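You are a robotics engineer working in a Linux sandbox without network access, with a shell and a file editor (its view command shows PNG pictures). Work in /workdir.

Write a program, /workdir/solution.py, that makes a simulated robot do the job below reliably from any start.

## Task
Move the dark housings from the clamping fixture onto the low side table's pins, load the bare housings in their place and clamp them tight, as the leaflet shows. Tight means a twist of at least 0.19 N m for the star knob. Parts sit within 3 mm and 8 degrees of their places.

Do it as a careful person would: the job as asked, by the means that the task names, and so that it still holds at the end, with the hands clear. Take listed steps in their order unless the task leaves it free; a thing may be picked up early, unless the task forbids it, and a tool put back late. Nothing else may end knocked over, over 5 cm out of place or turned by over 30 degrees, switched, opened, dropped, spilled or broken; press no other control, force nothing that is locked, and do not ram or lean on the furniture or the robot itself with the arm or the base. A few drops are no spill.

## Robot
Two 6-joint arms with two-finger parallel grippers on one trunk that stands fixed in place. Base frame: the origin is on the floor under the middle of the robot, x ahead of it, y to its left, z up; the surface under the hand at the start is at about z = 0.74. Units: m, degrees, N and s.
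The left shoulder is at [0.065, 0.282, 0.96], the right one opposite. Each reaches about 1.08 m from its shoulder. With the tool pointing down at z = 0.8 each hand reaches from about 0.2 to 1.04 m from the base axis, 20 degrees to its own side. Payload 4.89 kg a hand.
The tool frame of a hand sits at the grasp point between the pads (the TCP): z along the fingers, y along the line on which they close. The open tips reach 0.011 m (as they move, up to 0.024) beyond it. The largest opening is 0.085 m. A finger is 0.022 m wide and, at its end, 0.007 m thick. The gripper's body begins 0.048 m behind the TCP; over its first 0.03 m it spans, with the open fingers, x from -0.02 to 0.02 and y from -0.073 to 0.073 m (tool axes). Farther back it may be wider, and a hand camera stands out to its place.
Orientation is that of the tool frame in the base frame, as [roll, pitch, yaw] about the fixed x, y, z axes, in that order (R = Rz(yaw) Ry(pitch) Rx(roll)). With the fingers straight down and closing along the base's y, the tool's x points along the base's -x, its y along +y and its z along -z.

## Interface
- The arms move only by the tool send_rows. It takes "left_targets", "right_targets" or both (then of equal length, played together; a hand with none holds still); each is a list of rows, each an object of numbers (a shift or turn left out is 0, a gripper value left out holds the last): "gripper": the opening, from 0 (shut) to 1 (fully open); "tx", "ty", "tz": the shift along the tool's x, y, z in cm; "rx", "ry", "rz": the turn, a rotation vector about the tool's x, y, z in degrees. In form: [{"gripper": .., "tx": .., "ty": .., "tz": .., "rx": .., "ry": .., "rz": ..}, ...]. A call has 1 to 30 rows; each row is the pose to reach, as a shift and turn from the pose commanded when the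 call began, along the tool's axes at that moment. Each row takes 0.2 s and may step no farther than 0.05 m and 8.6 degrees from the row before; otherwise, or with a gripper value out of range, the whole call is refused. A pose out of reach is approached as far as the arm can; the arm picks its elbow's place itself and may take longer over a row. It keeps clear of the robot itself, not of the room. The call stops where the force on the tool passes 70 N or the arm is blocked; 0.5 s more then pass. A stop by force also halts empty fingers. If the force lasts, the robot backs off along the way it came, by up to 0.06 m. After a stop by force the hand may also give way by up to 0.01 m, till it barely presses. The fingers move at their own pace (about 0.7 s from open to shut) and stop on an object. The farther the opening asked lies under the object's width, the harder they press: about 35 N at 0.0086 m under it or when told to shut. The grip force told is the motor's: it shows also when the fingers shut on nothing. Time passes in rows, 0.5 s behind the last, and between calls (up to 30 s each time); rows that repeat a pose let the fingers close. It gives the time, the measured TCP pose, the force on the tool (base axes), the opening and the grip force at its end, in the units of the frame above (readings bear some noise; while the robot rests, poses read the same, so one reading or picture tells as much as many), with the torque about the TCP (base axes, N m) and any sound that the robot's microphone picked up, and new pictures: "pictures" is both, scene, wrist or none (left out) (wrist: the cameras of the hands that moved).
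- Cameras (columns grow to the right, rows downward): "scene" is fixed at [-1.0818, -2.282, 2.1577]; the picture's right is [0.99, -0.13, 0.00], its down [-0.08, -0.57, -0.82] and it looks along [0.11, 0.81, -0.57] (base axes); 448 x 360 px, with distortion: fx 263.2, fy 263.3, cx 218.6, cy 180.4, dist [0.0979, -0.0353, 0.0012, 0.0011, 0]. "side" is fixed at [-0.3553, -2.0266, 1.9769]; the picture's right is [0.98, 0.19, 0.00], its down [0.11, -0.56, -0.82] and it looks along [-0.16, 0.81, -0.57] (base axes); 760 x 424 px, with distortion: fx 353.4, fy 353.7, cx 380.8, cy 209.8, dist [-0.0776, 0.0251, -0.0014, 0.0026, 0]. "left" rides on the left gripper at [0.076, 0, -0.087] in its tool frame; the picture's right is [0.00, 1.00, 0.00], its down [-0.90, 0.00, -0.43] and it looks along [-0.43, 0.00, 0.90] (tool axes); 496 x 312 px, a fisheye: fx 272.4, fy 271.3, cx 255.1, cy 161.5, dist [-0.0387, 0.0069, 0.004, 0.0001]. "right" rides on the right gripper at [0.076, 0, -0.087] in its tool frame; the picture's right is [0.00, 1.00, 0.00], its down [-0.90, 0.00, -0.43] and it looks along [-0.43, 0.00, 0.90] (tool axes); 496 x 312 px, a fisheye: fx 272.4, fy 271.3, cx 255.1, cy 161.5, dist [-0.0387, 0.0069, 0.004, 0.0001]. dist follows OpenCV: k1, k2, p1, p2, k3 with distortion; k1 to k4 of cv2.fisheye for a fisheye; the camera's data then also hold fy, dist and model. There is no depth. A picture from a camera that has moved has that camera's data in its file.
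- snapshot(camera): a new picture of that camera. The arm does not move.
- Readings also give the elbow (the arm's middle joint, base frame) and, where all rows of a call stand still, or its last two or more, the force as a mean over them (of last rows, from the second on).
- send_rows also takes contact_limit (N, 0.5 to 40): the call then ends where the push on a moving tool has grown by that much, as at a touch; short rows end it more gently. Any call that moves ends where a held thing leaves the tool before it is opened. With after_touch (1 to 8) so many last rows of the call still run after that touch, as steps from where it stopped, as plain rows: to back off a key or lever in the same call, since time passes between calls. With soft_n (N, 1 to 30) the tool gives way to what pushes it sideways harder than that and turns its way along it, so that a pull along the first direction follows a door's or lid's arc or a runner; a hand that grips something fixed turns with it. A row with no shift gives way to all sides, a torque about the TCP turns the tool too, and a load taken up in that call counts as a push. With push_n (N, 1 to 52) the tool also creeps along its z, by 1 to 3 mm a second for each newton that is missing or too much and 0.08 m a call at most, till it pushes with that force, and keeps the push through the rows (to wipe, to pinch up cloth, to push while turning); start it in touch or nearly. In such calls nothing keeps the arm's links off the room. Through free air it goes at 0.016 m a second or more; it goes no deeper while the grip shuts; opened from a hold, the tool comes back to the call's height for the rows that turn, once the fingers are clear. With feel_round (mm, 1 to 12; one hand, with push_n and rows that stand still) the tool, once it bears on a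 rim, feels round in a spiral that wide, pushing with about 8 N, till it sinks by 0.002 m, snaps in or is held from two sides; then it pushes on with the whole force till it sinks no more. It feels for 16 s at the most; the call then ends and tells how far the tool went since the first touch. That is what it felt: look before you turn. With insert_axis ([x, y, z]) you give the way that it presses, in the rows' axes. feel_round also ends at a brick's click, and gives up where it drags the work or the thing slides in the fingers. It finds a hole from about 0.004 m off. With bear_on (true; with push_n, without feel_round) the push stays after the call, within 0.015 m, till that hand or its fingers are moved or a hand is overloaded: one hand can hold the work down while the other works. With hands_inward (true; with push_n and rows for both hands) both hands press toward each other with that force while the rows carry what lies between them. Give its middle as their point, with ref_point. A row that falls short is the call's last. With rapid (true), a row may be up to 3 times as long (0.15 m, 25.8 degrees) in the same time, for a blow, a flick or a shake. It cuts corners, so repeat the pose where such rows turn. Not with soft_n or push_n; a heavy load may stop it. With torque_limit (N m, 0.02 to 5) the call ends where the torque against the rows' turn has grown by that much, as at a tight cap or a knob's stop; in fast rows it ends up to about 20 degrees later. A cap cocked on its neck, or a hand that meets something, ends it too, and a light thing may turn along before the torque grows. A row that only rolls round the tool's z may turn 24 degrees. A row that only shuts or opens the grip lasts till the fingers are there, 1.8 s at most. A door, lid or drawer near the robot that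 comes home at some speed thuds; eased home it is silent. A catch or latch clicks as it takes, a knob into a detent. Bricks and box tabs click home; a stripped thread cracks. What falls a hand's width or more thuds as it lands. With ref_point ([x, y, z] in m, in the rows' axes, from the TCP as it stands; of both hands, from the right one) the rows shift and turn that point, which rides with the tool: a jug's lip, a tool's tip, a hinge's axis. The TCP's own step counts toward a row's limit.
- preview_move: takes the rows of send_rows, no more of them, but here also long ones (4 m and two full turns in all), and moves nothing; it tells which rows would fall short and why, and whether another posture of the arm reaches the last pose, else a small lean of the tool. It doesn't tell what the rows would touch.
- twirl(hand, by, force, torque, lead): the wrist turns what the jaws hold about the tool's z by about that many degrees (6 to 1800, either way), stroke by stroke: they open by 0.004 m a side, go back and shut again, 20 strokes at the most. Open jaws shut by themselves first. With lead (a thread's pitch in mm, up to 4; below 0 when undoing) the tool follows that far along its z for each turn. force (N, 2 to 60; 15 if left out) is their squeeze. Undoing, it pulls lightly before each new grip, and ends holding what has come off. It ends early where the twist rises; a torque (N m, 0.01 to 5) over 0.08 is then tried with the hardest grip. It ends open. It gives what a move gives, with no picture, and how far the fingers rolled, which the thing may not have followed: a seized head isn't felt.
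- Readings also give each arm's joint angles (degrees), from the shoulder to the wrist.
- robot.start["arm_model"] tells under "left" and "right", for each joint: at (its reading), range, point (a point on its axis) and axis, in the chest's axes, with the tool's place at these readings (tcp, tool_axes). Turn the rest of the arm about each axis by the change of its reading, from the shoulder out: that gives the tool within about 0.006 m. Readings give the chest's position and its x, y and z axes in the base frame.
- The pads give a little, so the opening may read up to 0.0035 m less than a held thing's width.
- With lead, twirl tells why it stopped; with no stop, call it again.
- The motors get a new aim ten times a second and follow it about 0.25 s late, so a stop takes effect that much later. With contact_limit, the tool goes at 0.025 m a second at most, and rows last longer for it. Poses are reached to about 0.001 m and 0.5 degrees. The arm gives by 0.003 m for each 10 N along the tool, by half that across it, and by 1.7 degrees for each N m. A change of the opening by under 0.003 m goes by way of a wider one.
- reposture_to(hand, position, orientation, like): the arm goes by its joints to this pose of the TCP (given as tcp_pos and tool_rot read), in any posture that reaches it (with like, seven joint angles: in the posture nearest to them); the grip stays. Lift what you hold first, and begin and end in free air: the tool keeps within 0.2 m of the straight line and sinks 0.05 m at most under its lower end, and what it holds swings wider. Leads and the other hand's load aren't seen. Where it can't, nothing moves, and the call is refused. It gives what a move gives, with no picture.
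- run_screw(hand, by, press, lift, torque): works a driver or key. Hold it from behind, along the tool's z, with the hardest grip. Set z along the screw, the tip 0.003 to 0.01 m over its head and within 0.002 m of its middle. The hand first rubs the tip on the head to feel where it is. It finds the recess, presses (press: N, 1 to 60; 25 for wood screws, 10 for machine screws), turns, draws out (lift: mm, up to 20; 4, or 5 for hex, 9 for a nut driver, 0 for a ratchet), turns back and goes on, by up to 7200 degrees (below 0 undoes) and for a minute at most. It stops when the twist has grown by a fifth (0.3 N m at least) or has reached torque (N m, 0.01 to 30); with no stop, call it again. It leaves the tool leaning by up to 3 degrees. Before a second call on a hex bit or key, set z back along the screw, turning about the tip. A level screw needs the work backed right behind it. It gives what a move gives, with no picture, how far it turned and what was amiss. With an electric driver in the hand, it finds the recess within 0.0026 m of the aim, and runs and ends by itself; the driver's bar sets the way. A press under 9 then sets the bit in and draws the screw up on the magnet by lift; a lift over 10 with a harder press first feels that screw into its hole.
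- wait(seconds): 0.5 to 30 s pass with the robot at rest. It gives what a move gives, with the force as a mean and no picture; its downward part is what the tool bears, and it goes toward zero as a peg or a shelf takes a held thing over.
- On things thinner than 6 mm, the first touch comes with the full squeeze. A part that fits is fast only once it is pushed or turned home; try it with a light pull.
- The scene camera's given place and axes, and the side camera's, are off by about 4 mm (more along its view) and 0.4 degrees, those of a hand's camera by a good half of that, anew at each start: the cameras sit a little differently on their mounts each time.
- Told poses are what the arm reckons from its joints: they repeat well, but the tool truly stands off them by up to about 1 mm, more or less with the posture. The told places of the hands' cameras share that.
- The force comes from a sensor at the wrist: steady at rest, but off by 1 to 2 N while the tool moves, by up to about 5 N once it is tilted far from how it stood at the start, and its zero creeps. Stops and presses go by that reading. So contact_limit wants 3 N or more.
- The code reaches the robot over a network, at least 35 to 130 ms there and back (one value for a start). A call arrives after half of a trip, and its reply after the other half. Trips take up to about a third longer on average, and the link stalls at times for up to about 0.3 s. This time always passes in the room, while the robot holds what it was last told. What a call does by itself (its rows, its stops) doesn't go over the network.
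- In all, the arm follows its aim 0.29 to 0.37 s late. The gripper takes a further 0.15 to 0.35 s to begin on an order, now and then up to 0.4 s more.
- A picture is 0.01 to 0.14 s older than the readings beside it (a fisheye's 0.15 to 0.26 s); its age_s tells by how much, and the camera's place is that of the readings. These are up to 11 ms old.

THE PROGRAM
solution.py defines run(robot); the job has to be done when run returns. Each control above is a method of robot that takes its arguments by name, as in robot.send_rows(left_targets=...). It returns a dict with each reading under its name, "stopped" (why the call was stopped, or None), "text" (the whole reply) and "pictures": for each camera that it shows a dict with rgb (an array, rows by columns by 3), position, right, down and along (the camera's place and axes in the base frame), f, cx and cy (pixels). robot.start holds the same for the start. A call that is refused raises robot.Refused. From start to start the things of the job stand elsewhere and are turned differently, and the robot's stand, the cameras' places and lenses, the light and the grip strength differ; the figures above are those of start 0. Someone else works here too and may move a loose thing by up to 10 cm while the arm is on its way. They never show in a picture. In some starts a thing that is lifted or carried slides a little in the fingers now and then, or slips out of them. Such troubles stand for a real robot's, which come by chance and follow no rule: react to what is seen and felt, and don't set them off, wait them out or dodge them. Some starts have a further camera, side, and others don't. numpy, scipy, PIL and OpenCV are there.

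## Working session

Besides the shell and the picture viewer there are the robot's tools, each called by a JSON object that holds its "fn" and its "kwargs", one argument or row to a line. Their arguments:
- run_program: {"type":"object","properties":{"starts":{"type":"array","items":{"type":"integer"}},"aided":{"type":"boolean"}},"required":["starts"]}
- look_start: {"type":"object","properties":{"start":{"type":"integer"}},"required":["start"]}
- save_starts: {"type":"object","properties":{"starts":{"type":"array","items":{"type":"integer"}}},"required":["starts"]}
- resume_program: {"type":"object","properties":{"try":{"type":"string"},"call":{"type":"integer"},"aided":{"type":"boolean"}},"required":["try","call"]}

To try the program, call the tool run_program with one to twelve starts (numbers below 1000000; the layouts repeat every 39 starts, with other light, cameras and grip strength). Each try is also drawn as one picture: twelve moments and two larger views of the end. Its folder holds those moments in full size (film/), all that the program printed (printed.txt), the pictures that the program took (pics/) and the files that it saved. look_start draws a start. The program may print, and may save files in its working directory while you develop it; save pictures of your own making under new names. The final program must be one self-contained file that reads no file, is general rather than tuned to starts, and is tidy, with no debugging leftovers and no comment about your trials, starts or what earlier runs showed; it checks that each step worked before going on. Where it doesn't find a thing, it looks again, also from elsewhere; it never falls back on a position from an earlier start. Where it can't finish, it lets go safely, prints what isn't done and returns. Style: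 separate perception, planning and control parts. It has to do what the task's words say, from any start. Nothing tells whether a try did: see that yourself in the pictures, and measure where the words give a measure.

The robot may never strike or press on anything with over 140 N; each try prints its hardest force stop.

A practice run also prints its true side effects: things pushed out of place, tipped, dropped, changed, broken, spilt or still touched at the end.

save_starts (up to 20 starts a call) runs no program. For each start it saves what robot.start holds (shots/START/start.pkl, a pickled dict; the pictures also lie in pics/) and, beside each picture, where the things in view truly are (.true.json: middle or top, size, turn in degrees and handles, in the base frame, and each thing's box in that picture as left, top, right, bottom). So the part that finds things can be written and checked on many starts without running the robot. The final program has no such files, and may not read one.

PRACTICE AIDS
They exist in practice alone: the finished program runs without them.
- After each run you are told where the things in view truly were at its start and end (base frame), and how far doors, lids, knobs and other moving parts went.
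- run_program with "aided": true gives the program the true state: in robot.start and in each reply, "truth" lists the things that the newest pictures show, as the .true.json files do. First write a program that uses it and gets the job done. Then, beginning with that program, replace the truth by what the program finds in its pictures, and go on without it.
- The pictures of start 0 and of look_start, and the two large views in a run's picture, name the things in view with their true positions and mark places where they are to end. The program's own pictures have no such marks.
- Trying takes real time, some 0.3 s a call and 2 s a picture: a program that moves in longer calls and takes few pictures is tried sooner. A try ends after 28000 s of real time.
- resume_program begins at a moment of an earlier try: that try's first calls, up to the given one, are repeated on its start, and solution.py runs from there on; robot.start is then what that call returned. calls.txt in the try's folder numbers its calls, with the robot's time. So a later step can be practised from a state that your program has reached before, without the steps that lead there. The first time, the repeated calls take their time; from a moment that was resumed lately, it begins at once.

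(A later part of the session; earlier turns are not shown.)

{"fn": "run_program", "kwargs": {
  "starts": [70025,70026,70027,70028,70029,70030,70031,70032,70033,70034,70035,70036]
}}

```text
start 70025: the program ran to its end; ended at 852 s after 308 calls; force stops 0; side effects: none; picture: runs/028_start70025/film.png
truly, at the start (base frame, m): small bare housing middle [0.484, 0.04, 0.782], turned 61.0 degrees; small dark housing middle [0.728, -0.193, 0.782], turned 130.0 degrees; small bare housing middle [0.801, 0.148, 0.782], turned 161.0 degrees; small dark housing middle [0.707, -0.05, 0.79], turned -178.0 degrees; small bare housing middle [0.408, -0.089, 0.782], turned -47.0 degrees; small dark housing middle [0.44, -0.188, 0.79], turned -179.0 degrees; small bare housing middle [0.671, 0.132, 0.782], turned 45.0 degrees; small dark housing middle [0.447, -0.355, 0.782], turned 107.0 degrees; clamp spider middle [0.67, 0.327, 0.75], turned 178.0 degrees; star knob middle [0.488, -0.671, 0.75], turned -45.0 degrees
truly, at the end (base frame, m): small bare housing middle [0.525, -0.098, 0.808], turned 90.0 degrees; small dark housing middle [0.643, -0.375, 0.851], turned -90.0 degrees; small bare housing middle [0.525, -0.202, 0.808], turned -90.0 degrees; small dark housing middle [0.643, -0.493, 0.851], turned -90.0 degrees; small bare housing middle [0.625, -0.202, 0.808], turned -90.0 degrees; small dark housing middle [0.547, -0.493, 0.851], turned -90.0 degrees; small bare housing middle [0.625, -0.098, 0.808], turned 90.0 degrees; small dark housing middle [0.547, -0.375, 0.851], turned -90.0 degrees; clamp spider middle [0.575, -0.15, 0.86], turned -180.0 degrees; star knob middle [0.575, -0.15, 0.88], turned -30.0 degrees
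Done: all parts are seated, and the star knob has borne a twist of 0.38 N m.

start 70026: the program ran to its end; ended at 1017 s after 375 calls; force stops 0; side effects: none; picture: runs/028_start70026/film.png
truly, at the start (base frame, m): small bare housing middle [0.745, 0.017, 0.782], turned 33.0 degrees; small dark housing middle [0.758, -0.14, 0.782], turned -104.0 degrees; small bare housing middle [0.777, 0.212, 0.782], turned 178.0 degrees; small dark housing middle [0.781, -0.368, 0.782], turned -91.0 degrees; small bare housing middle [0.496, -0.033, 0.782], turned -11.0 degrees; small dark housing middle [0.473, -0.122, 0.766], turned 74.0 degrees; small bare housing middle [0.576, 0.052, 0.782], turned -1.0 degrees; small dark housing middle [0.511, -0.418, 0.782], turned -44.0 degrees; clamp spider middle [0.563, 0.221, 0.75], turned 90.0 degrees; star knob middle [0.472, -0.678, 0.75], turned 112.0 degrees
truly, at the end (base frame, m): small bare housing middle [0.575, -0.148, 0.808], turned 90.0 degrees; small dark housing middle [0.693, -0.425, 0.851], turned -90.0 degrees; small bare housing middle [0.675, -0.148, 0.808], turned 90.0 degrees; small dark housing middle [0.693, -0.543, 0.851], turned -90.0 degrees; small bare housing middle [0.675, -0.252, 0.808], turned -89.0 degrees; small dark housing middle [0.597, -0.425, 0.851], turned -90.0 degrees; small bare housing middle [0.575, -0.252, 0.808], turned -90.0 degrees; small dark housing middle [0.597, -0.543, 0.851], turned -90.0 degrees; clamp spider middle [0.625, -0.2, 0.86], turned 90.0 degrees; star knob middle [0.625, -0.2, 0.88], turned -155.0 degrees
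Trouble: there is no room to grip the dark housing.
Done: all parts are seated, and the star knob has borne a twist of 0.38 N m.

start 70027: the program ran to its end; ended at 1108 s after 419 calls; force stops 0; side effects: none; picture: runs/028_start70027/film.png
truly, at the start (base frame, m): small bare housing middle [0.433, -0.188, 0.782], turned 149.0 degrees; small dark housing middle [0.708, -0.174, 0.788], turned 151.0 degrees; small bare housing middle [0.784, -0.039, 0.782], turned 15.0 degrees; small dark housing middle [0.451, -0.476, 0.782], turned 94.0 degrees; small bare housing middle [0.569, -0.099, 0.782], turned 49.0 degrees; small dark housing middle [0.737, -0.368, 0.766], turned 93.0 degrees; small bare housing middle [0.741, 0.128, 0.782], turned 88.0 degrees; small dark housing middle [0.418, -0.308, 0.766], turned 89.0 degrees; clamp spider middle [0.563, 0.156, 0.75], turned 104.0 degrees; star knob middle [0.737, -0.485, 0.75], turned 87.0 degrees; leaflet middle [0.904, -0.446, 0.873], turned -89.0 degrees
truly, at the end (base frame, m): small bare housing middle [0.625, -0.248, 0.808], turned 90.0 degrees; small dark housing middle [0.643, -0.525, 0.851], turned -90.0 degrees; small bare housing middle [0.525, -0.352, 0.808], turned -90.0 degrees; small dark housing middle [0.547, -0.643, 0.851], turned -90.0 degrees; small bare housing middle [0.525, -0.248, 0.808], turned 90.0 degrees; small dark housing middle [0.547, -0.525, 0.851], turned -90.0 degrees; small bare housing middle [0.625, -0.352, 0.808], turned -90.0 degrees; small dark housing middle [0.643, -0.643, 0.851], turned -90.0 degrees; clamp spider middle [0.575, -0.3, 0.86], turned 90.0 degrees; star knob middle [0.575, -0.3, 0.88], turned 130.0 degrees
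Trouble: the bare housing isn't where it was expected.
Done: all parts are seated, and the star knob has borne a twist of 0.38 N m.

start 70028: the program ran to its end; ended at 1094 s after 429 calls; force stops 0; side effects: none; picture: runs/028_start70028/film.png
truly, at the start (base frame, m): small bare housing middle [0.608, 0.026, 0.782], turned 17.0 degrees; small dark housing middle [0.769, -0.083, 0.782], turned -95.0 degrees; small bare housing middle [0.782, 0.037, 0.782], turned 79.0 degrees; small dark housing middle [0.571, -0.398, 0.766], turned 88.0 degrees; small bare housing middle [0.89, -0.204, 0.782], turned -85.0 degrees; small dark housing middle [0.872, -0.365, 0.766], turned -89.0 degrees; small bare housing middle [0.568, -0.157, 0.782], turned -126.0 degrees; small dark housing middle [0.878, -0.508, 0.782], turned 119.0 degrees; clamp spider middle [0.836, 0.204, 0.75], turned -36.0 degrees; star knob middle [0.759, -0.763, 0.75], turned 4.0 degrees
truly, at the end (base frame, m): small bare housing middle [0.675, -0.248, 0.808], turned 90.0 degrees; small dark housing middle [0.793, -0.525, 0.851], turned -89.0 degrees; small bare housing middle [0.775, -0.248, 0.808], turned 90.0 degrees; small dark housing middle [0.697, -0.643, 0.851], turned -90.0 degrees; small bare housing middle [0.775, -0.352, 0.808], turned -90.0 degrees; small dark housing middle [0.697, -0.525, 0.851], turned -90.0 degrees; small bare housing middle [0.675, -0.352, 0.808], turned -90.0 degrees; small dark housing middle [0.793, -0.643, 0.851], turned -90.0 degrees; clamp spider middle [0.725, -0.3, 0.86], turned -90.0 degrees; star knob middle [0.725, -0.3, 0.88], turned 70.0 degrees
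Trouble: the dark housing isn't where it was expected.
Done: all parts are seated, and the star knob has borne a twist of 0.38 N m.

start 70029: the program ran to its end; ended at 1044 s after 395 calls; force stops 0; side effects: none; picture: runs/028_start70029/film.png
truly, at the start (base frame, m): small bare housing middle [0.625, -0.072, 0.782], turned -31.0 degrees; small dark housing middle [0.73, -0.302, 0.782], turned -69.0 degrees; small bare housing middle [0.865, 0.009, 0.782], turned -108.0 degrees; small dark housing middle [0.566, -0.341, 0.796], turned 77.0 degrees; small bare housing middle [0.442, -0.096, 0.782], turned -179.0 degrees; small dark housing middle [0.42, -0.269, 0.766], turned -55.0 degrees; small bare housing middle [0.548, 0.031, 0.782], turned -13.0 degrees; small dark housing middle [0.419, -0.391, 0.766], turned -49.0 degrees; clamp spider middle [0.729, 0.089, 0.75], turned -68.0 degrees; star knob middle [0.627, -0.73, 0.75], turned -100.0 degrees; leaflet middle [0.912, -0.303, 0.873], turned -88.0 degrees
truly, at the end (base frame, m): small bare housing middle [0.525, -0.301, 0.808], turned -90.0 degrees; small dark housing middle [0.643, -0.474, 0.851], turned -90.0 degrees; small bare housing middle [0.625, -0.302, 0.808], turned -90.0 degrees; small dark housing middle [0.547, -0.593, 0.851], turned -90.0 degrees; small bare housing middle [0.625, -0.197, 0.808], turned 90.0 degrees; small dark housing middle [0.547, -0.475, 0.851], turned -90.0 degrees; small bare housing middle [0.525, -0.198, 0.808], turned 90.0 degrees; small dark housing middle [0.643, -0.593, 0.851], turned -90.0 degrees; clamp spider middle [0.575, -0.25, 0.86], turned -90.0 degrees; star knob middle [0.575, -0.25, 0.88], turned -100.0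 degrees
Trouble: the fingers shut to 0 mm on the spider.
Done: all parts are seated, and the star knob has borne a twist of 0.38 N m.

start 70030: the program ran to its end; ended at 927 s after 337 calls; force stops 0; side effects: none; picture: runs/028_start70030/film.png
truly, at the start (base frame, m): small bare housing middle [0.833, 0.006, 0.782], turned -8.0 degrees; small dark housing middle [0.725, -0.098, 0.808], turned 90.0 degrees; small bare housing middle [0.782, 0.111, 0.782], turned 59.0 degrees; small dark housing middle [0.725, -0.202, 0.808], turned -90.0 degrees; small bare housing middle [0.552, -0.109, 0.782], turned 68.0 degrees; small dark housing middle [0.847, -0.2, 0.782], turned 27.0 degrees; small bare housing middle [0.505, 0.052, 0.782], turned 168.0 degrees; small dark housing middle [0.825, -0.332, 0.782], turned -91.0 degrees; clamp spider middle [0.825, 0.282, 0.75], turned -5.0 degrees; star knob middle [0.46, -0.239, 0.75], turned -53.0 degrees
truly, at the end (base frame, m): small bare housing middle [0.725, -0.202, 0.808], turned -90.0 degrees; small dark housing middle [0.647, -0.375, 0.851], turned -90.0 degrees; small bare housing middle [0.625, -0.202, 0.808], turned -90.0 degrees; small dark housing middle [0.743, -0.375, 0.851], turned -90.0 degrees; small bare housing middle [0.625, -0.098, 0.808], turned 90.0 degrees; small dark housing middle [0.647, -0.493, 0.851], turned -90.0 degrees; small bare housing middle [0.725, -0.098, 0.808], turned 90.0 degrees; small dark housing middle [0.743, -0.493, 0.851], turned -90.0 degrees; clamp spider middle [0.675, -0.15, 0.86], turned 0.0 degrees; star knob middle [0.675, -0.15, 0.88], turned -90.0 degrees
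Trouble: the bare housing isn't where it was expected.
Done: all parts are seated, and the star knob has borne a twist of 0.38 N m.

start 70031: the program ran to its end; ended at 806 s after 300 calls; force stops 0; side effects: none; picture: runs/028_start70031/film.png
truly, at the start (base frame, m): small bare housing middle [0.503, -0.114, 0.782], turned 49.0 degrees; small dark housing middle [0.529, -0.375, 0.782], turned 97.0 degrees; small bare housing middle [0.776, -0.083, 0.782], turned -130.0 degrees; small dark housing middle [0.807, -0.4, 0.79], turned -178.0 degrees; small bare housing middle [0.606, 0.096, 0.782], turned -133.0 degrees; small dark housing middle [0.807, -0.21, 0.782], turned -47.0 degrees; small bare housing middle [0.597, -0.011, 0.782], turned -7.0 degrees; small dark housing middle [0.625, -0.352, 0.808], turned -90.0 degrees; clamp spider middle [0.78, 0.07, 0.75], turned 98.0 degrees; star knob middle [0.859, -0.512, 0.75], turned -122.0 degrees
truly, at the end (base frame, m): small bare housing middle [0.625, -0.248, 0.808], turned 90.0 degrees; small dark housing middle [0.647, -0.643, 0.851], turned -90.0 degrees; small bare housing middle [0.725, -0.248, 0.808], turned 90.0 degrees; small dark housing middle [0.647, -0.525, 0.851], turned -89.0 degrees; small bare housing middle [0.725, -0.352, 0.808], turned -90.0 degrees; small dark housing middle [0.743, -0.525, 0.851], turned -90.0 degrees; small bare housing middle [0.625, -0.352, 0.808], turned -90.0 degrees; small dark housing middle [0.743, -0.643, 0.851], turned -90.0 degrees; clamp spider middle [0.675, -0.3, 0.86], turned 90.0 degrees; star knob middle [0.675, -0.3, 0.88], turned -90.0 degrees
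Done: all parts are seated, and the star knob has borne a twist of 0.38 N m.

start 70032: the program ran to its end; ended at 901 s after 326 calls; force stops 0; side effects: none; picture: runs/028_start70032/film.png
truly, at the start (base frame, m): small bare housing middle [0.762, 0.002, 0.782], turned 96.0 degrees; small dark housing middle [0.812, -0.134, 0.789], turned -177.0 degrees; small bare housing middle [0.882, 0.017, 0.782], turned -166.0 degrees; small dark housing middle [0.847, -0.369, 0.782], turned 161.0 degrees; small bare housing middle [0.531, -0.068, 0.782], turned -83.0 degrees; small dark housing middle [0.56, -0.345, 0.788], turned -176.0 degrees; small bare housing middle [0.537, 0.07, 0.782], turned 179.0 degrees; small dark housing middle [0.805, -0.237, 0.782], turned 68.0 degrees; clamp spider middle [0.755, 0.285, 0.75], turned -152.0 degrees; star knob middle [0.842, -0.464, 0.75], turned -46.0 degrees
truly, at the end (base frame, m): small bare housing middle [0.725, -0.148, 0.808], turned 90.0 degrees; small dark housing middle [0.647, -0.425, 0.851], turned -90.0 degrees; small bare housing middle [0.725, -0.252, 0.808], turned -90.0 degrees; small dark housing middle [0.743, -0.425, 0.851], turned -90.0 degrees; small bare housing middle [0.625, -0.252, 0.808], turned -90.0 degrees; small dark housing middle [0.743, -0.543, 0.851], turned -90.0 degrees; small bare housing middle [0.625, -0.148, 0.808], turned 90.0 degrees; small dark housing middle [0.647, -0.543, 0.851], turned -90.0 degrees; clamp spider middle [0.675, -0.2, 0.86], turned -180.0 degrees; star knob middle [0.675, -0.2, 0.88], turned -41.0 degrees
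Trouble: the dark housing isn't where it was expected.
Done: all parts are seated, and the star knob has borne a twist of 0.38 N m.

start 70033: the program ran to its end; ended at 2595 s after 772 calls; force stops 0; side effects: none; picture: runs/028_start70033/film.png
truly, at the start (base frame, m): small bare housing middle [0.783, -0.132, 0.782], turned 79.0 degrees; small dark housing middle [0.495, -0.333, 0.782], turned 77.0 degrees; small bare housing middle [0.872, 0.099, 0.782], turned 125.0 degrees; small dark housing middle [0.803, -0.277, 0.782], turned 98.0 degrees; small bare housing middle [0.541, 0.029, 0.782], turned 175.0 degrees; small dark housing middle [0.484, -0.126, 0.782], turned 52.0 degrees; small bare housing middle [0.642, 0.111, 0.782], turned 93.0 degrees; small dark housing middle [0.624, -0.163, 0.796], turned 65.0 degrees; clamp spider middle [0.66, 0.294, 0.75], turned -97.0 degrees; star knob middle [0.815, -0.61, 0.75], turned 122.0 degrees
truly, at the end (base frame, m): small bare housing middle [0.675, -0.198, 0.808], turned 90.0 degrees; small dark housing middle [0.693, -0.475, 0.851], turned -90.0 degrees; small bare housing middle [0.575, -0.302, 0.808], turned -90.0 degrees; small dark housing middle [0.597, -0.475, 0.851], turned -90.0 degrees; small bare housing middle [0.675, -0.302, 0.808], turned -90.0 degrees; small dark housing middle [0.597, -0.593, 0.851], turned -90.0 degrees; small bare housing middle [0.575, -0.198, 0.808], turned 90.0 degrees; small dark housing middle [0.693, -0.593, 0.851], turned -90.0 degrees; clamp spider middle [0.625, -0.25, 0.86], turned 180.0 degrees; star knob middle [0.625, -0.25, 0.88], turned 160.0 degrees
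Trouble: the dark housing isn't where it was expected.
Done: all parts are seated, and the star knob has borne a twist of 0.38 N m.

start 70034: the program ran to its end; ended at 892 s after 341 calls; force stops 0; side effects: none; picture: runs/028_start70034/film.png
truly, at the start (base frame, m): small bare housing middle [0.826, -0.044, 0.782], turned -1.0 degrees; small dark housing middle [0.835, -0.183, 0.782], turned 42.0 degrees; small bare housing middle [0.851, 0.083, 0.782], turned -110.0 degrees; small dark housing middle [0.8, -0.31, 0.791], turned -163.0 degrees; small bare housing middle [0.651, 0.03, 0.782], turned 60.0 degrees; small dark housing middle [0.534, -0.053, 0.782], turned 50.0 degrees; small bare housing middle [0.589, 0.208, 0.782], turned 66.0 degrees; small dark housing middle [0.689, -0.087, 0.796], turned 7.0 degrees; clamp spider middle [0.842, 0.242, 0.75], turned 128.0 degrees; star knob middle [0.652, -0.647, 0.75], turned 172.0 degrees; leaflet middle [1.013, -0.239, 0.873], turned -91.0 degrees
truly, at the end (base frame, m): small bare housing middle [0.725, -0.252, 0.808], turned -90.0 degrees; small dark housing middle [0.743, -0.424, 0.851], turned -90.0 degrees; small bare housing middle [0.725, -0.148, 0.808], turned 90.0 degrees; small dark housing middle [0.743, -0.542, 0.851], turned -90.0 degrees; small bare housing middle [0.625, -0.148, 0.808], turned 90.0 degrees; small dark housing middle [0.647, -0.425, 0.851], turned -90.0 degrees; small bare housing middle [0.625, -0.252, 0.808], turned -90.0 degrees; small dark housing middle [0.647, -0.543, 0.851], turned -90.0 degrees; clamp spider middle [0.676, -0.199, 0.86], turned 0.0 degrees; star knob middle [0.675, -0.2, 0.88], turned 150.0 degrees
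Done: all parts are seated, and the star knob has borne a twist of 0.38 N m.

start 70035: the program ran to its end; ended at 911 s after 343 calls; force stops 0; side effects: none; picture: runs/028_start70035/film.png
truly, at the start (base frame, m): small bare housing middle [0.603, -0.002, 0.782], turned 85.0 degrees; small dark housing middle [0.764, -0.181, 0.782], turned 101.0 degrees; small bare housing middle [0.731, 0.058, 0.782], turned -160.0 degrees; small dark housing middle [0.792, -0.31, 0.782], turned 131.0 degrees; small bare housing middle [0.487, -0.104, 0.782], turned 83.0 degrees; small dark housing middle [0.575, -0.148, 0.808], turned 90.0 degrees; small bare housing middle [0.743, -0.057, 0.782], turned 1.0 degrees; small dark housing middle [0.477, -0.297, 0.766], turned 117.0 degrees; clamp spider middle [0.618, 0.229, 0.75], turned 92.0 degrees; star knob middle [0.494, -0.374, 0.75], turned 72.0 degrees
truly, at the end (base frame, m): small bare housing middle [0.675, -0.148, 0.808], turned 90.0 degrees; small dark housing middle [0.597, -0.425, 0.851], turned -90.0 degrees; small bare housing middle [0.575, -0.252, 0.808], turned -90.0 degrees; small dark housing middle [0.693, -0.425, 0.851], turned -90.0 degrees; small bare housing middle [0.575, -0.148, 0.808], turned 90.0 degrees; small dark housing middle [0.597, -0.543, 0.851], turned -90.0 degrees; small bare housing middle [0.675, -0.252, 0.808], turned -89.0 degrees; small dark housing middle [0.693, -0.543, 0.851], turned -90.0 degrees; clamp spider middle [0.625, -0.2, 0.86], turned 90.0 degrees; star knob middle [0.625, -0.2, 0.88], turned 60.0 degrees
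Trouble: the right hand didn't get through: it fell short.
Done: all parts are seated, and the star knob has borne a twist of 0.38 N m.

start 70036: the program ran to its end; ended at 920 s after 331 calls; force stops 0; side effects: none; picture: runs/028_start70036/film.png
truly, at the start (base frame, m): small bare housing middle [0.831, -0.03, 0.782], turned -161.0 degrees; small dark housing middle [0.847, -0.15, 0.782], turned -164.0 degrees; small bare housing middle [0.956, 0.09, 0.782], turned 34.0 degrees; small dark housing middle [0.544, -0.399, 0.782], turned 8.0 degrees; small bare housing middle [0.524, -0.198, 0.782], turned -127.0 degrees; small dark housing middle [0.704, 0.096, 0.782], turned -122.0 degrees; small bare housing middle [0.693, -0.037, 0.782], turned 5.0 degrees; small dark housing middle [0.838, -0.307, 0.782], turned 25.0 degrees; clamp spider middle [0.717, 0.239, 0.75], turned 170.0 degrees; star knob middle [0.729, -0.783, 0.75], turned -94.0 degrees
truly, at the end (base frame, m): small bare housing middle [0.725, -0.252, 0.808], turned -90.0 degrees; small dark housing middle [0.743, -0.543, 0.851], turned -90.0 degrees; small bare housing middle [0.725, -0.148, 0.808], turned 89.0 degrees; small dark housing middle [0.647, -0.543, 0.851], turned -90.0 degrees; small bare housing middle [0.625, -0.252, 0.808], turned -90.0 degrees; small dark housing middle [0.743, -0.425, 0.851], turned -90.0 degrees; small bare housing middle [0.625, -0.148, 0.808], turned 90.0 degrees; small dark housing middle [0.647, -0.425, 0.851], turned -90.0 degrees; clamp spider middle [0.675, -0.2, 0.86], turned 180.0 degrees; star knob middle [0.675, -0.2, 0.88], turned -10.0 degrees
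Trouble: the bare housing isn't where it was expected.
Done: all parts are seated, and the star knob has borne a twist of 0.38 N m.
```

```bash
cd /workdir; d=runs/028_start70033; ls $d/pics | wc -l; ls $d/pics | tail -5; awk '{print $4}' $d/calls.txt | sort | uniq -c; grep -v send_rows $d/calls.txt | grep -v snapshot | tr '\n' '|' | cut -c1-2500; echo; cat tmp/sum.sh; cat tmp/mont.py | head -30
```

```text
476
813_right.png
819_right.json
819_right.png
821_right.json
821_right.png
    763 send_rows
      3 twirl
      6 wait
88 340.1 s wait|173 653.6 s wait|290 1052.6 s wait|398 1418.2 s wait|513 1827.2 s wait|557 1940.7 s wait|765 2472.1 s twirl|766 2533.9 s twirl|767 2584.6 s twirl|

#!/bin/bash
# sum.sh RUNNO : troubles of each start
for d in runs/$1_*; do echo "== $(basename $d) $(tail -1 $d/dev.txt | cut -c1-30) relays $(grep -c RELAY $d/dev.txt) $(tail -2 $d/printed.txt | head -1 | cut -c1-60)"; grep '!!\|Traceback' $d/dev.txt | sed 's/ housing//g; s/; the commanded.*//' | cut -c1-140 | head -${2:-8}; done
import sys,cv2,numpy as np
def mont(files,out,cols=3,scale=1.0,labels=None):
    ims=[]
    for i,f in enumerate(files):
        im=cv2.imread(f) if isinstance(f,str) else f.copy()
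        if scale!=1: im=cv2.resize(im,None,fx=scale,fy=scale,interpolation=cv2.INTER_CUBIC)
        if labels: cv2.putText(im,str(labels[i]),(5,18),0,0.6,(0,255,255),2)
        ims.append(im)
    h=max(i.shape[0] for i in ims);w=max(i.shape[1] for i in ims)
    rows=(len(ims)+cols-1)//cols
    M=np.zeros((rows*h,cols*w,3),np.uint8)
    for i,im in enumerate(ims):
        M[i//cols*h:i//cols*h+im.shape[0],i%cols*w:i%cols*w+im.shape[1]]=im
    cv2.imwrite(out,M)
if __name__=='__main__':
    mont(sys.argv[4:],sys.argv[1],int(sys.argv[2]),float(sys.argv[3]),[f.split('/')[-1][:-4] for f in sys.argv[4:]])
```

```bash
cd /workdir; wc -l src/*.py; cat src/60*.py
```

```text
   29 src/00_head.py
  102 src/10_geometry.py
  289 src/20_shapes.py
  102 src/30_views.py
  200 src/32_fitting.py
  228 src/34_scene.py
  101 src/40_kinematics.py
   81 src/42_grips.py
  265 src/44_planner.py
   90 src/50_control.py
  301 src/52_worker.py
  139 src/60_job.py
 1927 total
# ---------------------------------------------------------------------------------------------
# The job
# ---------------------------------------------------------------------------------------------

@dataclass
class Step:
    """Parts of one shape go onto the seats of a station."""
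    words: str
    shape: Shape
    station: Shape
    seats: list


STEPS = [Step("move the dark housings onto the side table's pins", DARK_HOUSING, SIDE_TABLE, SIDE_TABLE.seats),
         Step("load the bare housings onto the fixture's pins", BARE_HOUSING, FIXTURE, FIXTURE.seats),
         Step("put the spider onto the post", SPIDER, FIXTURE, [shift(z=SPIDER_SEAT)]),
         Step("put the star knob onto the stud", KNOB, FIXTURE, [shift(z=KNOB_SEAT)])]
PATIENCE = 14       # moves in a row that bring the job no further
VAIN_SEARCH = 3     # how many moves more a search counts for that doesn't find what is needed


class Job:
    """Does the first step that the scene shows as undone, again and again, till none is left."""

    def __init__(self, robot):
        self.worker = Worker(robot)
        self.scene, self.planner = self.worker.scene, self.worker.planner
        self.tight = False
        self.idle = 0

    def do(self):
        self.worker.survey()
        troubled, most_seated = False, 0
        while self.undone() and self.idle < PATIENCE:
            try:
                if troubled or self.scene.missing():
                    self.worker.recover()
                troubled = False
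                self.advance()
            except Trouble as trouble:
                print(f"Trouble: {trouble}.")
                troubled = True
            seated = sum(len(self.seated(step)) for step in STEPS)
            most_seated, self.idle = (seated, 0) if seated > most_seated else (most_seated, self.idle + 1)
        self.worker.withdraw()

    def undone(self):
        """The words for all that is left to do."""
        left = [step.words for step in STEPS if len(self.seated(step)) < len(step.seats)]
        return left + ["tighten the star knob"] * (not self.tight)

    def seated(self, step):
        """Which part sits on which of a step's seats."""
        slack = KNOB_TRAVEL if step.shape is KNOB else 0.0
        found = {}
        for station, part in itertools.product(self.scene.all(step.station), self.scene.all(step.shape)):
            for index, seat in enumerate(step.seats):
                seats = station.pose @ seat @ turns_of(step.shape)
                offset = part.pose[:3, 3] - seats[0, :3, 3]
                offset[2] -= np.clip(offset[2], -slack, 0.0)
                error = max(np.linalg.norm(offset) / (4.5 * MM), apart(part.pose, seats)[1].min() / 7)
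                if error < (1.7 if part.seated else 1.0):
                    found[index] = part
        return found

    def advance(self):
        for step in STEPS:
            seated = self.seated(step)
            if len(seated) < len(step.seats):
                self.tight = False
                self.load(step, seated)
                return
        self.clamp()

    def clamp(self):
        """Tighten the knob, which has to get far enough down to bear on the spider."""
        knob, fixture = self.scene.all(KNOB)[0], self.scene.all(FIXTURE)[0]
        hold = self.planner.best_grip(knob)
        if hold is None:
            raise Trouble("the star knob is out of reach")
        self.worker.tighten(hold)
        if knob.pose[2, 3] - fixture.pose[2, 3] > KNOB_SEAT - KNOB_TRAVEL / 2:
            raise Trouble("the star knob binds before it bears on the spider")
        self.tight = True

    def load(self, step, seated):
        """Bring one more part to its seat, or else make room for that."""
        loose = [part for part in self.scene.all(step.shape) if part not in seated.values()]
        seats = [Drop(pose, station=station) for station in self.scene.all(step.station)
                 for index, seat in enumerate(step.seats) if index not in seated
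                 for pose in station.pose @ seat @ turns_of(step.shape)]
        if not loose or not seats:
            self.idle += VAIN_SEARCH
            raise Trouble(f"no {step.station.name if loose else step.shape.name} is in sight")
        hold = self.planner.best_hold(loose, seats)
        if hold is None:
            self.make_room(loose, seats)
            return
        self.move(hold, seats)
        if len(self.seated(step)) == len(step.seats) > 1:
            self.worker.look_around(self.scene.all(step.station)[0].middle[:2])

    def move(self, hold, seats=()):
        self.worker.pick(hold)
        self.worker.place(list(seats))

    def make_room(self, loose, seats):
        """Set aside the nearest unseated part that may be in the way of some parts or seats."""
        done = [part for step in STEPS for part in self.seated(step).values()]
        places = [part.middle for part in loose] + [seat.pose[:3, 3] for seat in seats]
        hold = self.planner.first_hold([part for part in self.scene.parts_near(places, 0.2)
                                        if part not in done + loose])
        if hold:
            self.move(hold)
        else:
            self.dig_out(loose[0])

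    def dig_out(self, part):
        """Set aside the seated parts that shut one in, and then that one; if none does, it is sought anew."""
        around = [other for other in self.scene.parts_near([part.middle], 0.13) if other is not part]
        with self.scene.without(around):
            hopeful = self.planner.first_hold([part])
        while hopeful and (hold := self.planner.first_hold([part, *around])):
            self.move(hold)
            if hold.thing is part:
                return
            around.remove(hold.thing)
        self.worker.focus = part.middle[:2]
        self.scene.things.remove(part)
        raise Trouble(f"no grip on the {part.shape.name} is free")


def run(robot):
    job = Job(robot)
    job.do()
    if job.undone():
        print("Not done: " + "; ".join(job.undone()) + ".")
    else:
        print(f"Done: all parts are seated, and the star knob has borne a twist of {TWIST} N m.")
```

```bash
cd /workdir; for d in runs/028_*; do echo "$d: $(grep -v send_rows $d/calls.txt | awk '{printf "%s:%s ", $1, $4}')"; done; cat src/52_worker.py
```

```text
runs/028_start70025: 301:twirl 302:twirl 303:twirl 
runs/028_start70026: 105:wait 367:twirl 368:twirl 369:twirl 
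runs/028_start70027: 216:wait 232:wait 412:twirl 413:twirl 414:twirl 
runs/028_start70028: 33:wait 422:twirl 423:twirl 424:twirl 
runs/028_start70029: 317:wait 388:twirl 389:twirl 390:twirl 
runs/028_start70030: 144:wait 330:twirl 331:twirl 332:twirl 
runs/028_start70031: 293:twirl 294:twirl 295:twirl 
runs/028_start70032: 81:wait 319:twirl 320:twirl 321:twirl 
runs/028_start70033: 88:wait 173:wait 290:wait 398:wait 513:wait 557:wait 765:twirl 766:twirl 767:twirl 
runs/028_start70034: 334:twirl 335:twirl 336:twirl 
runs/028_start70035: 128:wait 336:twirl 337:twirl 338:twirl 
runs/028_start70036: 139:wait 324:twirl 325:twirl 326:twirl 
# ---------------------------------------------------------------------------------------------
# Control: looking, picking, placing and tightening
# ---------------------------------------------------------------------------------------------

# Where the cameras first look at the table from: x, y, turn about the upright, lean.
SURVEY = {"right": [(0.50, -0.62, 0, 10), (0.72, -0.62, -90, 10), (0.58, -0.28, -90, 10), (0.44, -0.30, 0, 15),
                    (0.55, -0.05, 0, 10), (0.76, -0.15, 90, 0), (0.78, -0.45, 90, 15)],
          "left": [(0.55, 0.22, 0, 10), (0.76, 0.05, 0, 0), (0.78, 0.15, -90, 10)]}
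SURVEY_Z = 1.08
SEARCH = list(itertools.product((0.5, 0.8), (-0.65, -0.25, 0.15)))
CLOSE = shift(z=-55 * MM)       # from a grip to the last look before it


class Worker:
    """Carries out the steps of the job with both arms, and checks each by sight and touch."""

    def __init__(self, robot):
        self.scene = Scene()
        self.planner = Planner(self.scene, robot.start)
        self.arms = {hand: Arm(robot, hand) for hand in HANDS}
        self.first_views = [View(self.arms[hand].camera, robot.start, hand) for hand in HANDS]
        self.hold = None        # on the thing that is being carried
        self.meant = None       # its grip as it was planned
        self.focus = None       # the place on the table where the work goes on
        self.misses = 0         # surveys that left something missing

    def travel(self, hand, goal):
        """Take a hand over everything to a pose, once the other one is out of the way."""
        for other in HANDS:
            if other != hand:
                self.park(other)
        self._move(hand, goal)

    def park(self, hand):
        if apart(self.arms[hand].pose, PARKED[hand])[0] > 10 * MM:
            self._move(hand, PARKED[hand])

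    def survey(self):
        """Look at the whole table, and then closer at each part of it while something is missing."""
        views = list(self.first_views)
        for hand, stations in SURVEY.items():
            views += self._views(hand, [shift(x, y, SURVEY_Z) @ turn("z", yaw) @ turn("y", lean) @ DOWN
                                        for x, y, yaw, lean in stations])
        self.scene.survey(views, calibrate=bool(self.first_views))
        self.first_views = []
        for place in SEARCH:
            if self.scene.missing():
                self.look_around(place)
        self.misses += bool(self.scene.missing())

    def look_around(self, place):
        views = self._views(*self.planner.viewpoints(place, self.misses))
        if views:
            self.scene.survey(views)

    def pick(self, hold):
        """Grip a thing and lift it clear."""
        arm = self.arms[hold.hand]
        with self._backing_out(hold):
            self._reach(hold)
            way = self.planner.way_out(hold)
            if way is None:
                raise Trouble(f"the {hold.thing.shape.name} has no way out")
            self._grip(hold)
            if arm.follow(way[1:], pace=5 * MM, guard=15):
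                arm.follow(way[2::-1], pace=5 * MM, guard=8)
                raise Trouble(f"the {hold.thing.shape.name} is caught")
        self.scene.things.remove(hold.thing)
        self.hold, self.meant = hold, hold.grip

    def place(self, seats):
        """Set the carried thing onto one of some seats or, failing that, onto a free spot."""
        hold, arm = self.hold, self.arms[self.hold.hand]
        self._measure_grip(arm.look())
        drop = (self._choose(seats if hold.grip.steady else []) or self._choose(self.planner.spots(hold.thing))
                or self._choose(self.planner.spots(hold.thing, over=4 * MM)))
        if drop is None:
            raise Trouble(f"there is no place for the {hold.thing.shape.name}")
        self.focus = drop.pose[:2, 3]
        self.travel(hold.hand, shift(z=LIFT[hold.thing.shape]) @ drop.pose @ hold.grip.pose)
        if drop.station:
            self._seat(drop)
        else:
            self._set_down(drop)
        hold.thing.seated = False
        self._let_go()
        self._confirm(hold.thing, [arm.look()], 8 * MM)
        hold.thing.seated = bool(drop.station)

    def tighten(self, hold):
        """Screw the knob down and prove its twist."""
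        arm, knob = self.arms[hold.hand], hold.thing
        with self._backing_out(hold):
            self._reach(hold)
            for _ in range(3):
                travel, stopped = arm.screw(900, TWIST)
                knob.pose = shift(z=-travel) @ frame(knob.pose[:3, 3], (arm.pose @ inverse(hold.grip.pose))[:3, :3])
                if stopped:
                    break
            self._grip(hold)
            if not arm.twist(15, TWIST):
                raise Trouble("the star knob still gives way")
        self._back_out(hold)

    def recover(self):
        """After a trouble, free the hands and see anew how things stand."""
        if self.hold:
            self.arms[self.hold.hand].wait(0.5)
            if self._still_held():
                self.place([])
        self.arms["right"].wait(2.5)
        if self.focus is not None:
            self.look_around(self.focus)
        if self.scene.missing():
            self.survey()

    def withdraw(self):
        """Put down what is still carried, right where it is if need be, and take the hands away."""
        if self.hold:
            with suppress(Trouble):
                self.place([])
        if self.hold:
            arm = self.arms[self.hold.hand]
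            with suppress(Trouble):
                arm.follow([shift(z=TABLE_Z - 5 * MM - lowest(arm.pose, self.hold.points)) @ arm.pose], 5 * MM, 5)
            self._let_go()
        for hand in HANDS:
            with suppress(Trouble):
                self.park(hand)

    def _move(self, hand, goal):
        arm = self.arms[hand]
        carrying = self.hold and self.hold.hand == hand
        points = self.hold.points if carrying else gripper_points(round(arm.opening, 3))
        legs = self.planner.route(hand, arm.pose, goal, points, carrying)
        if legs is None:
            self.planner.failures.append(goal)
            arm.follow([shift(z=30 * MM) @ arm.pose], guard=8)
            raise Trouble(f"the {hand} hand has no free way")
        for leg in legs:
            if np.max(apart(arm.pose, leg) / np.array([[2 * MM], [1.0]])) > 1:
                arm.follow(leg[1:])

    def _views(self, hand, tools):
        """Pictures from those of some tool poses that the hand gets to."""
        views = []
        for tool in tools:
            with suppress(Trouble):
                self.travel(hand, tool)
                self.arms[hand].set_opening(FULL_OPENING)
                views.append(self.arms[hand].look())
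        return views

    def _reach(self, hold):
        """Bring the open fingers around a thing, looking twice on the way that it stays put."""
        arm, thing = self.arms[hold.hand], hold.thing
        self.focus = thing.middle[:2]
        arm.set_opening(hold.grip.width + hold.grip.spare)
        self.travel(hold.hand, hold.tool @ APPROACH[-1])
        views = [arm.look()]
        self._confirm(thing, views, 8 * MM)
        if arm.follow([hold.tool @ CLOSE], 5 * MM, guard=6):
            raise Trouble(f"something is in the way of the {thing.shape.name}")
        views.append(arm.look())
        self._confirm(thing, views, 3 * MM)
        if self.planner.cramp(hold, hold.tool, hold.grip.spare, least_slack=0.3) == np.inf:
            raise Trouble(f"there is no room to grip the {thing.shape.name}")
        arm.follow([hold.tool @ CLOSE])
        if arm.follow([hold.tool], 5 * MM, guard=6) and apart(arm.pose, hold.tool)[0] > 3 * MM:
            raise Trouble(f"the fingers met something beside the {thing.shape.name}")

    def _confirm(self, thing, views, tolerance):
        """Refine a thing's pose; the newest view must show it about where it was thought to be."""
        before = replace(thing)
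        self.scene.settle(thing, views, play((3, 3, 1.5), (2, 2, 4)))
        fit = self.scene.fit(thing, views[-1:])
        ground(thing)
        moved = np.linalg.norm(thing.middle - before.middle) > tolerance or apart(thing.pose, before.pose)[1] > 30
        if moved or fit < Scene.FAIR_FIT:
            raise Trouble(f"the {thing.shape.name} isn't where it was expected")

    def _grip(self, hold):
        arm = self.arms[hold.hand]
        arm.set_opening(0.0)
        expected, hold.grip = hold.grip.width, replace(hold.grip, width=max(hold.grip.width, arm.width))
        if abs(arm.width - expected) > 6 * MM:
            raise Trouble(f"the fingers shut to {arm.width / MM:.0f} mm on the {hold.thing.shape.name}")

    @contextmanager
    def _backing_out(self, hold):
        """On a trouble within, remember where it was and take the hand back."""
        try:
            yield
        except Trouble:
            self.planner.failures.append(hold.tool)
            self._back_out(hold)
            raise

    def _back_out(self, hold):
        """Open the fingers a little and draw the hand back along them."""
        arm = self.arms[hold.hand]
        arm.set_opening(max(arm.opening, hold.grip.width + NARROW))
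        if apart(arm.pose, hold.tool)[0] < 0.9 * HOVER:
            arm.follow([arm.pose @ shift(z=apart(arm.pose, hold.tool)[0] - HOVER)], 15 * MM)

    def _let_go(self):
        """Loosen the grip and slide the pads down from under any rim before the fingers open."""
        hold, self.hold = self.hold, None
        arm = self.arms[hold.hand]
        hold.thing.pose = arm.pose @ inverse(hold.grip.pose)
        ground(hold.thing)
        self.scene.things.append(hold.thing)
        if hold.thing.shape in HOUSINGS:
            sink = np.clip(lowest(arm.pose, hold.grip.points()) - TABLE_Z - 2 * MM, 0.0, 5 * MM)
            arm.set_opening(arm.width + 1.5 * MM)
            with suppress(Trouble):
                arm.follow([shift(z=-sink) @ arm.pose], 2.5 * MM, guard=15)
        self._back_out(hold)

    def _still_held(self):
        """Whether the carried thing is still between the fingers.

        If not, it counts as missing, and fingers that have shut on a pin instead are drawn off it.
        """
        arm = self.arms[self.hold.hand]
        if arm.width > 15 * MM:
            return True
        self.focus, self.hold = arm.pose[:2, 3], None
        if arm.width > 2 * MM:
            arm.set_opening(arm.width + NARROW)
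            arm.follow([arm.pose @ shift(z=-40 * MM)], 10 * MM)
        return False

    def _measure_grip(self, view):
        """See how the carried thing sits in the fingers; a grip that can't be made out isn't steady."""
        hold = self.hold
        if not self._still_held():
            raise Trouble(f"the {hold.thing.shape.name} has slipped out")
        hold.thing.pose = view.tool @ inverse(self.meant.pose)
        if refit(hold.thing, [view], [], play((4, 0.7, 6), (0.8, 7, 5), view.tool[:3, :3])) > 0.3:
            hold.grip = replace(self.meant, pose=inverse(hold.thing.pose) @ view.tool)
        else:
            hold.grip = replace(self.meant, steady=False)

    def _choose(self, drops):
        """The best of some drops for the grip as it was measured, or else as it was planned."""
        return (self.planner.best_drop(self.hold, drops)
                or self.planner.best_drop(replace(self.hold, grip=self.meant), drops))

    def _seat(self, drop):
        """Line the carried thing up over a seat by sight, and lower it till touch tells that it is home."""
        hold, arm = self.hold, self.arms[self.hold.hand]
        seat, views = inverse(drop.station.pose) @ drop.pose, []
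        lead_in = LEAD_IN[hold.thing.shape]
        above = shift(z=lead_in + 7 * MM)
        for aside in ((0, 0), (0, 0), (1, 0), (-1, 0), (0, 1), (0, -1)):
            for _ in range(4):
                views.append(arm.look())
                goal = shift(*np.multiply(aside, 1.5 * MM)) @ self._aim(drop.station, seat, views[-3:])
                distance, angle = apart(arm.pose, above @ goal)
                if distance < 1.5 * MM and angle < 1.5:
                    break
                arm.follow([above @ goal], 5 * MM, guard=8)
            arm.follow([above @ goal])
            if self._press_home(goal, lead_in):
                return
            arm.follow([above @ goal], 10 * MM)
        self.planner.failures.append(goal)
        raise Trouble(f"the {hold.thing.shape.name} doesn't go onto its seat")

    def _aim(self, station, seat, views):
        """The tool pose that seats the carried thing, as the same camera sees it and the station."""
        hold = self.hold
        self._measure_grip(views[-1])
        refit(station, views, self.scene.things + [hold.thing], play((2.5, 2.5, 0.05), (0.02, 0.02, 0.6)))
        goal = station.pose @ seat @ hold.grip.pose
        if not hold.grip.steady or self.planner.room(hold.hand, goal[None], hold.grip.points(NARROW)) < -MM:
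            raise Trouble(f"the {hold.thing.shape.name} has slid too far in the fingers")
        return goal

    def _press_home(self, goal, lead_in):
        """Go down to a seat, on from wherever its pins lead the hand; tells whether it got there."""
        arm, target = self.arms[self.hold.hand], goal
        for guard in (8, 12, 16):
            arm.follow([shift(z=-5 * MM) @ target], 2.5 * MM, guard)
            left = arm.pose[2, 3] - goal[2, 3]
            if not 3.5 * MM < left < lead_in - 2.5 * MM:
                break
            target = shift(z=-left) @ arm.pose
        return left <= 3.5 * MM

    def _set_down(self, drop):
        """Lower the carried thing onto the table."""
        hold, arm = self.hold, self.arms[self.hold.hand]
        self._measure_grip(arm.look())
        goal = drop.pose @ hold.grip.pose
        if not arm.follow([shift(z=25 * MM) @ goal], 5 * MM, guard=6):
            arm.follow([shift(z=-10 * MM) @ goal], 2.5 * MM, guard=5)
        if arm.pose[2, 3] - goal[2, 3] > 8 * MM:
            self.planner.failures.append(goal)
            raise Trouble(f"the {hold.thing.shape.name} met something on its way down")
```

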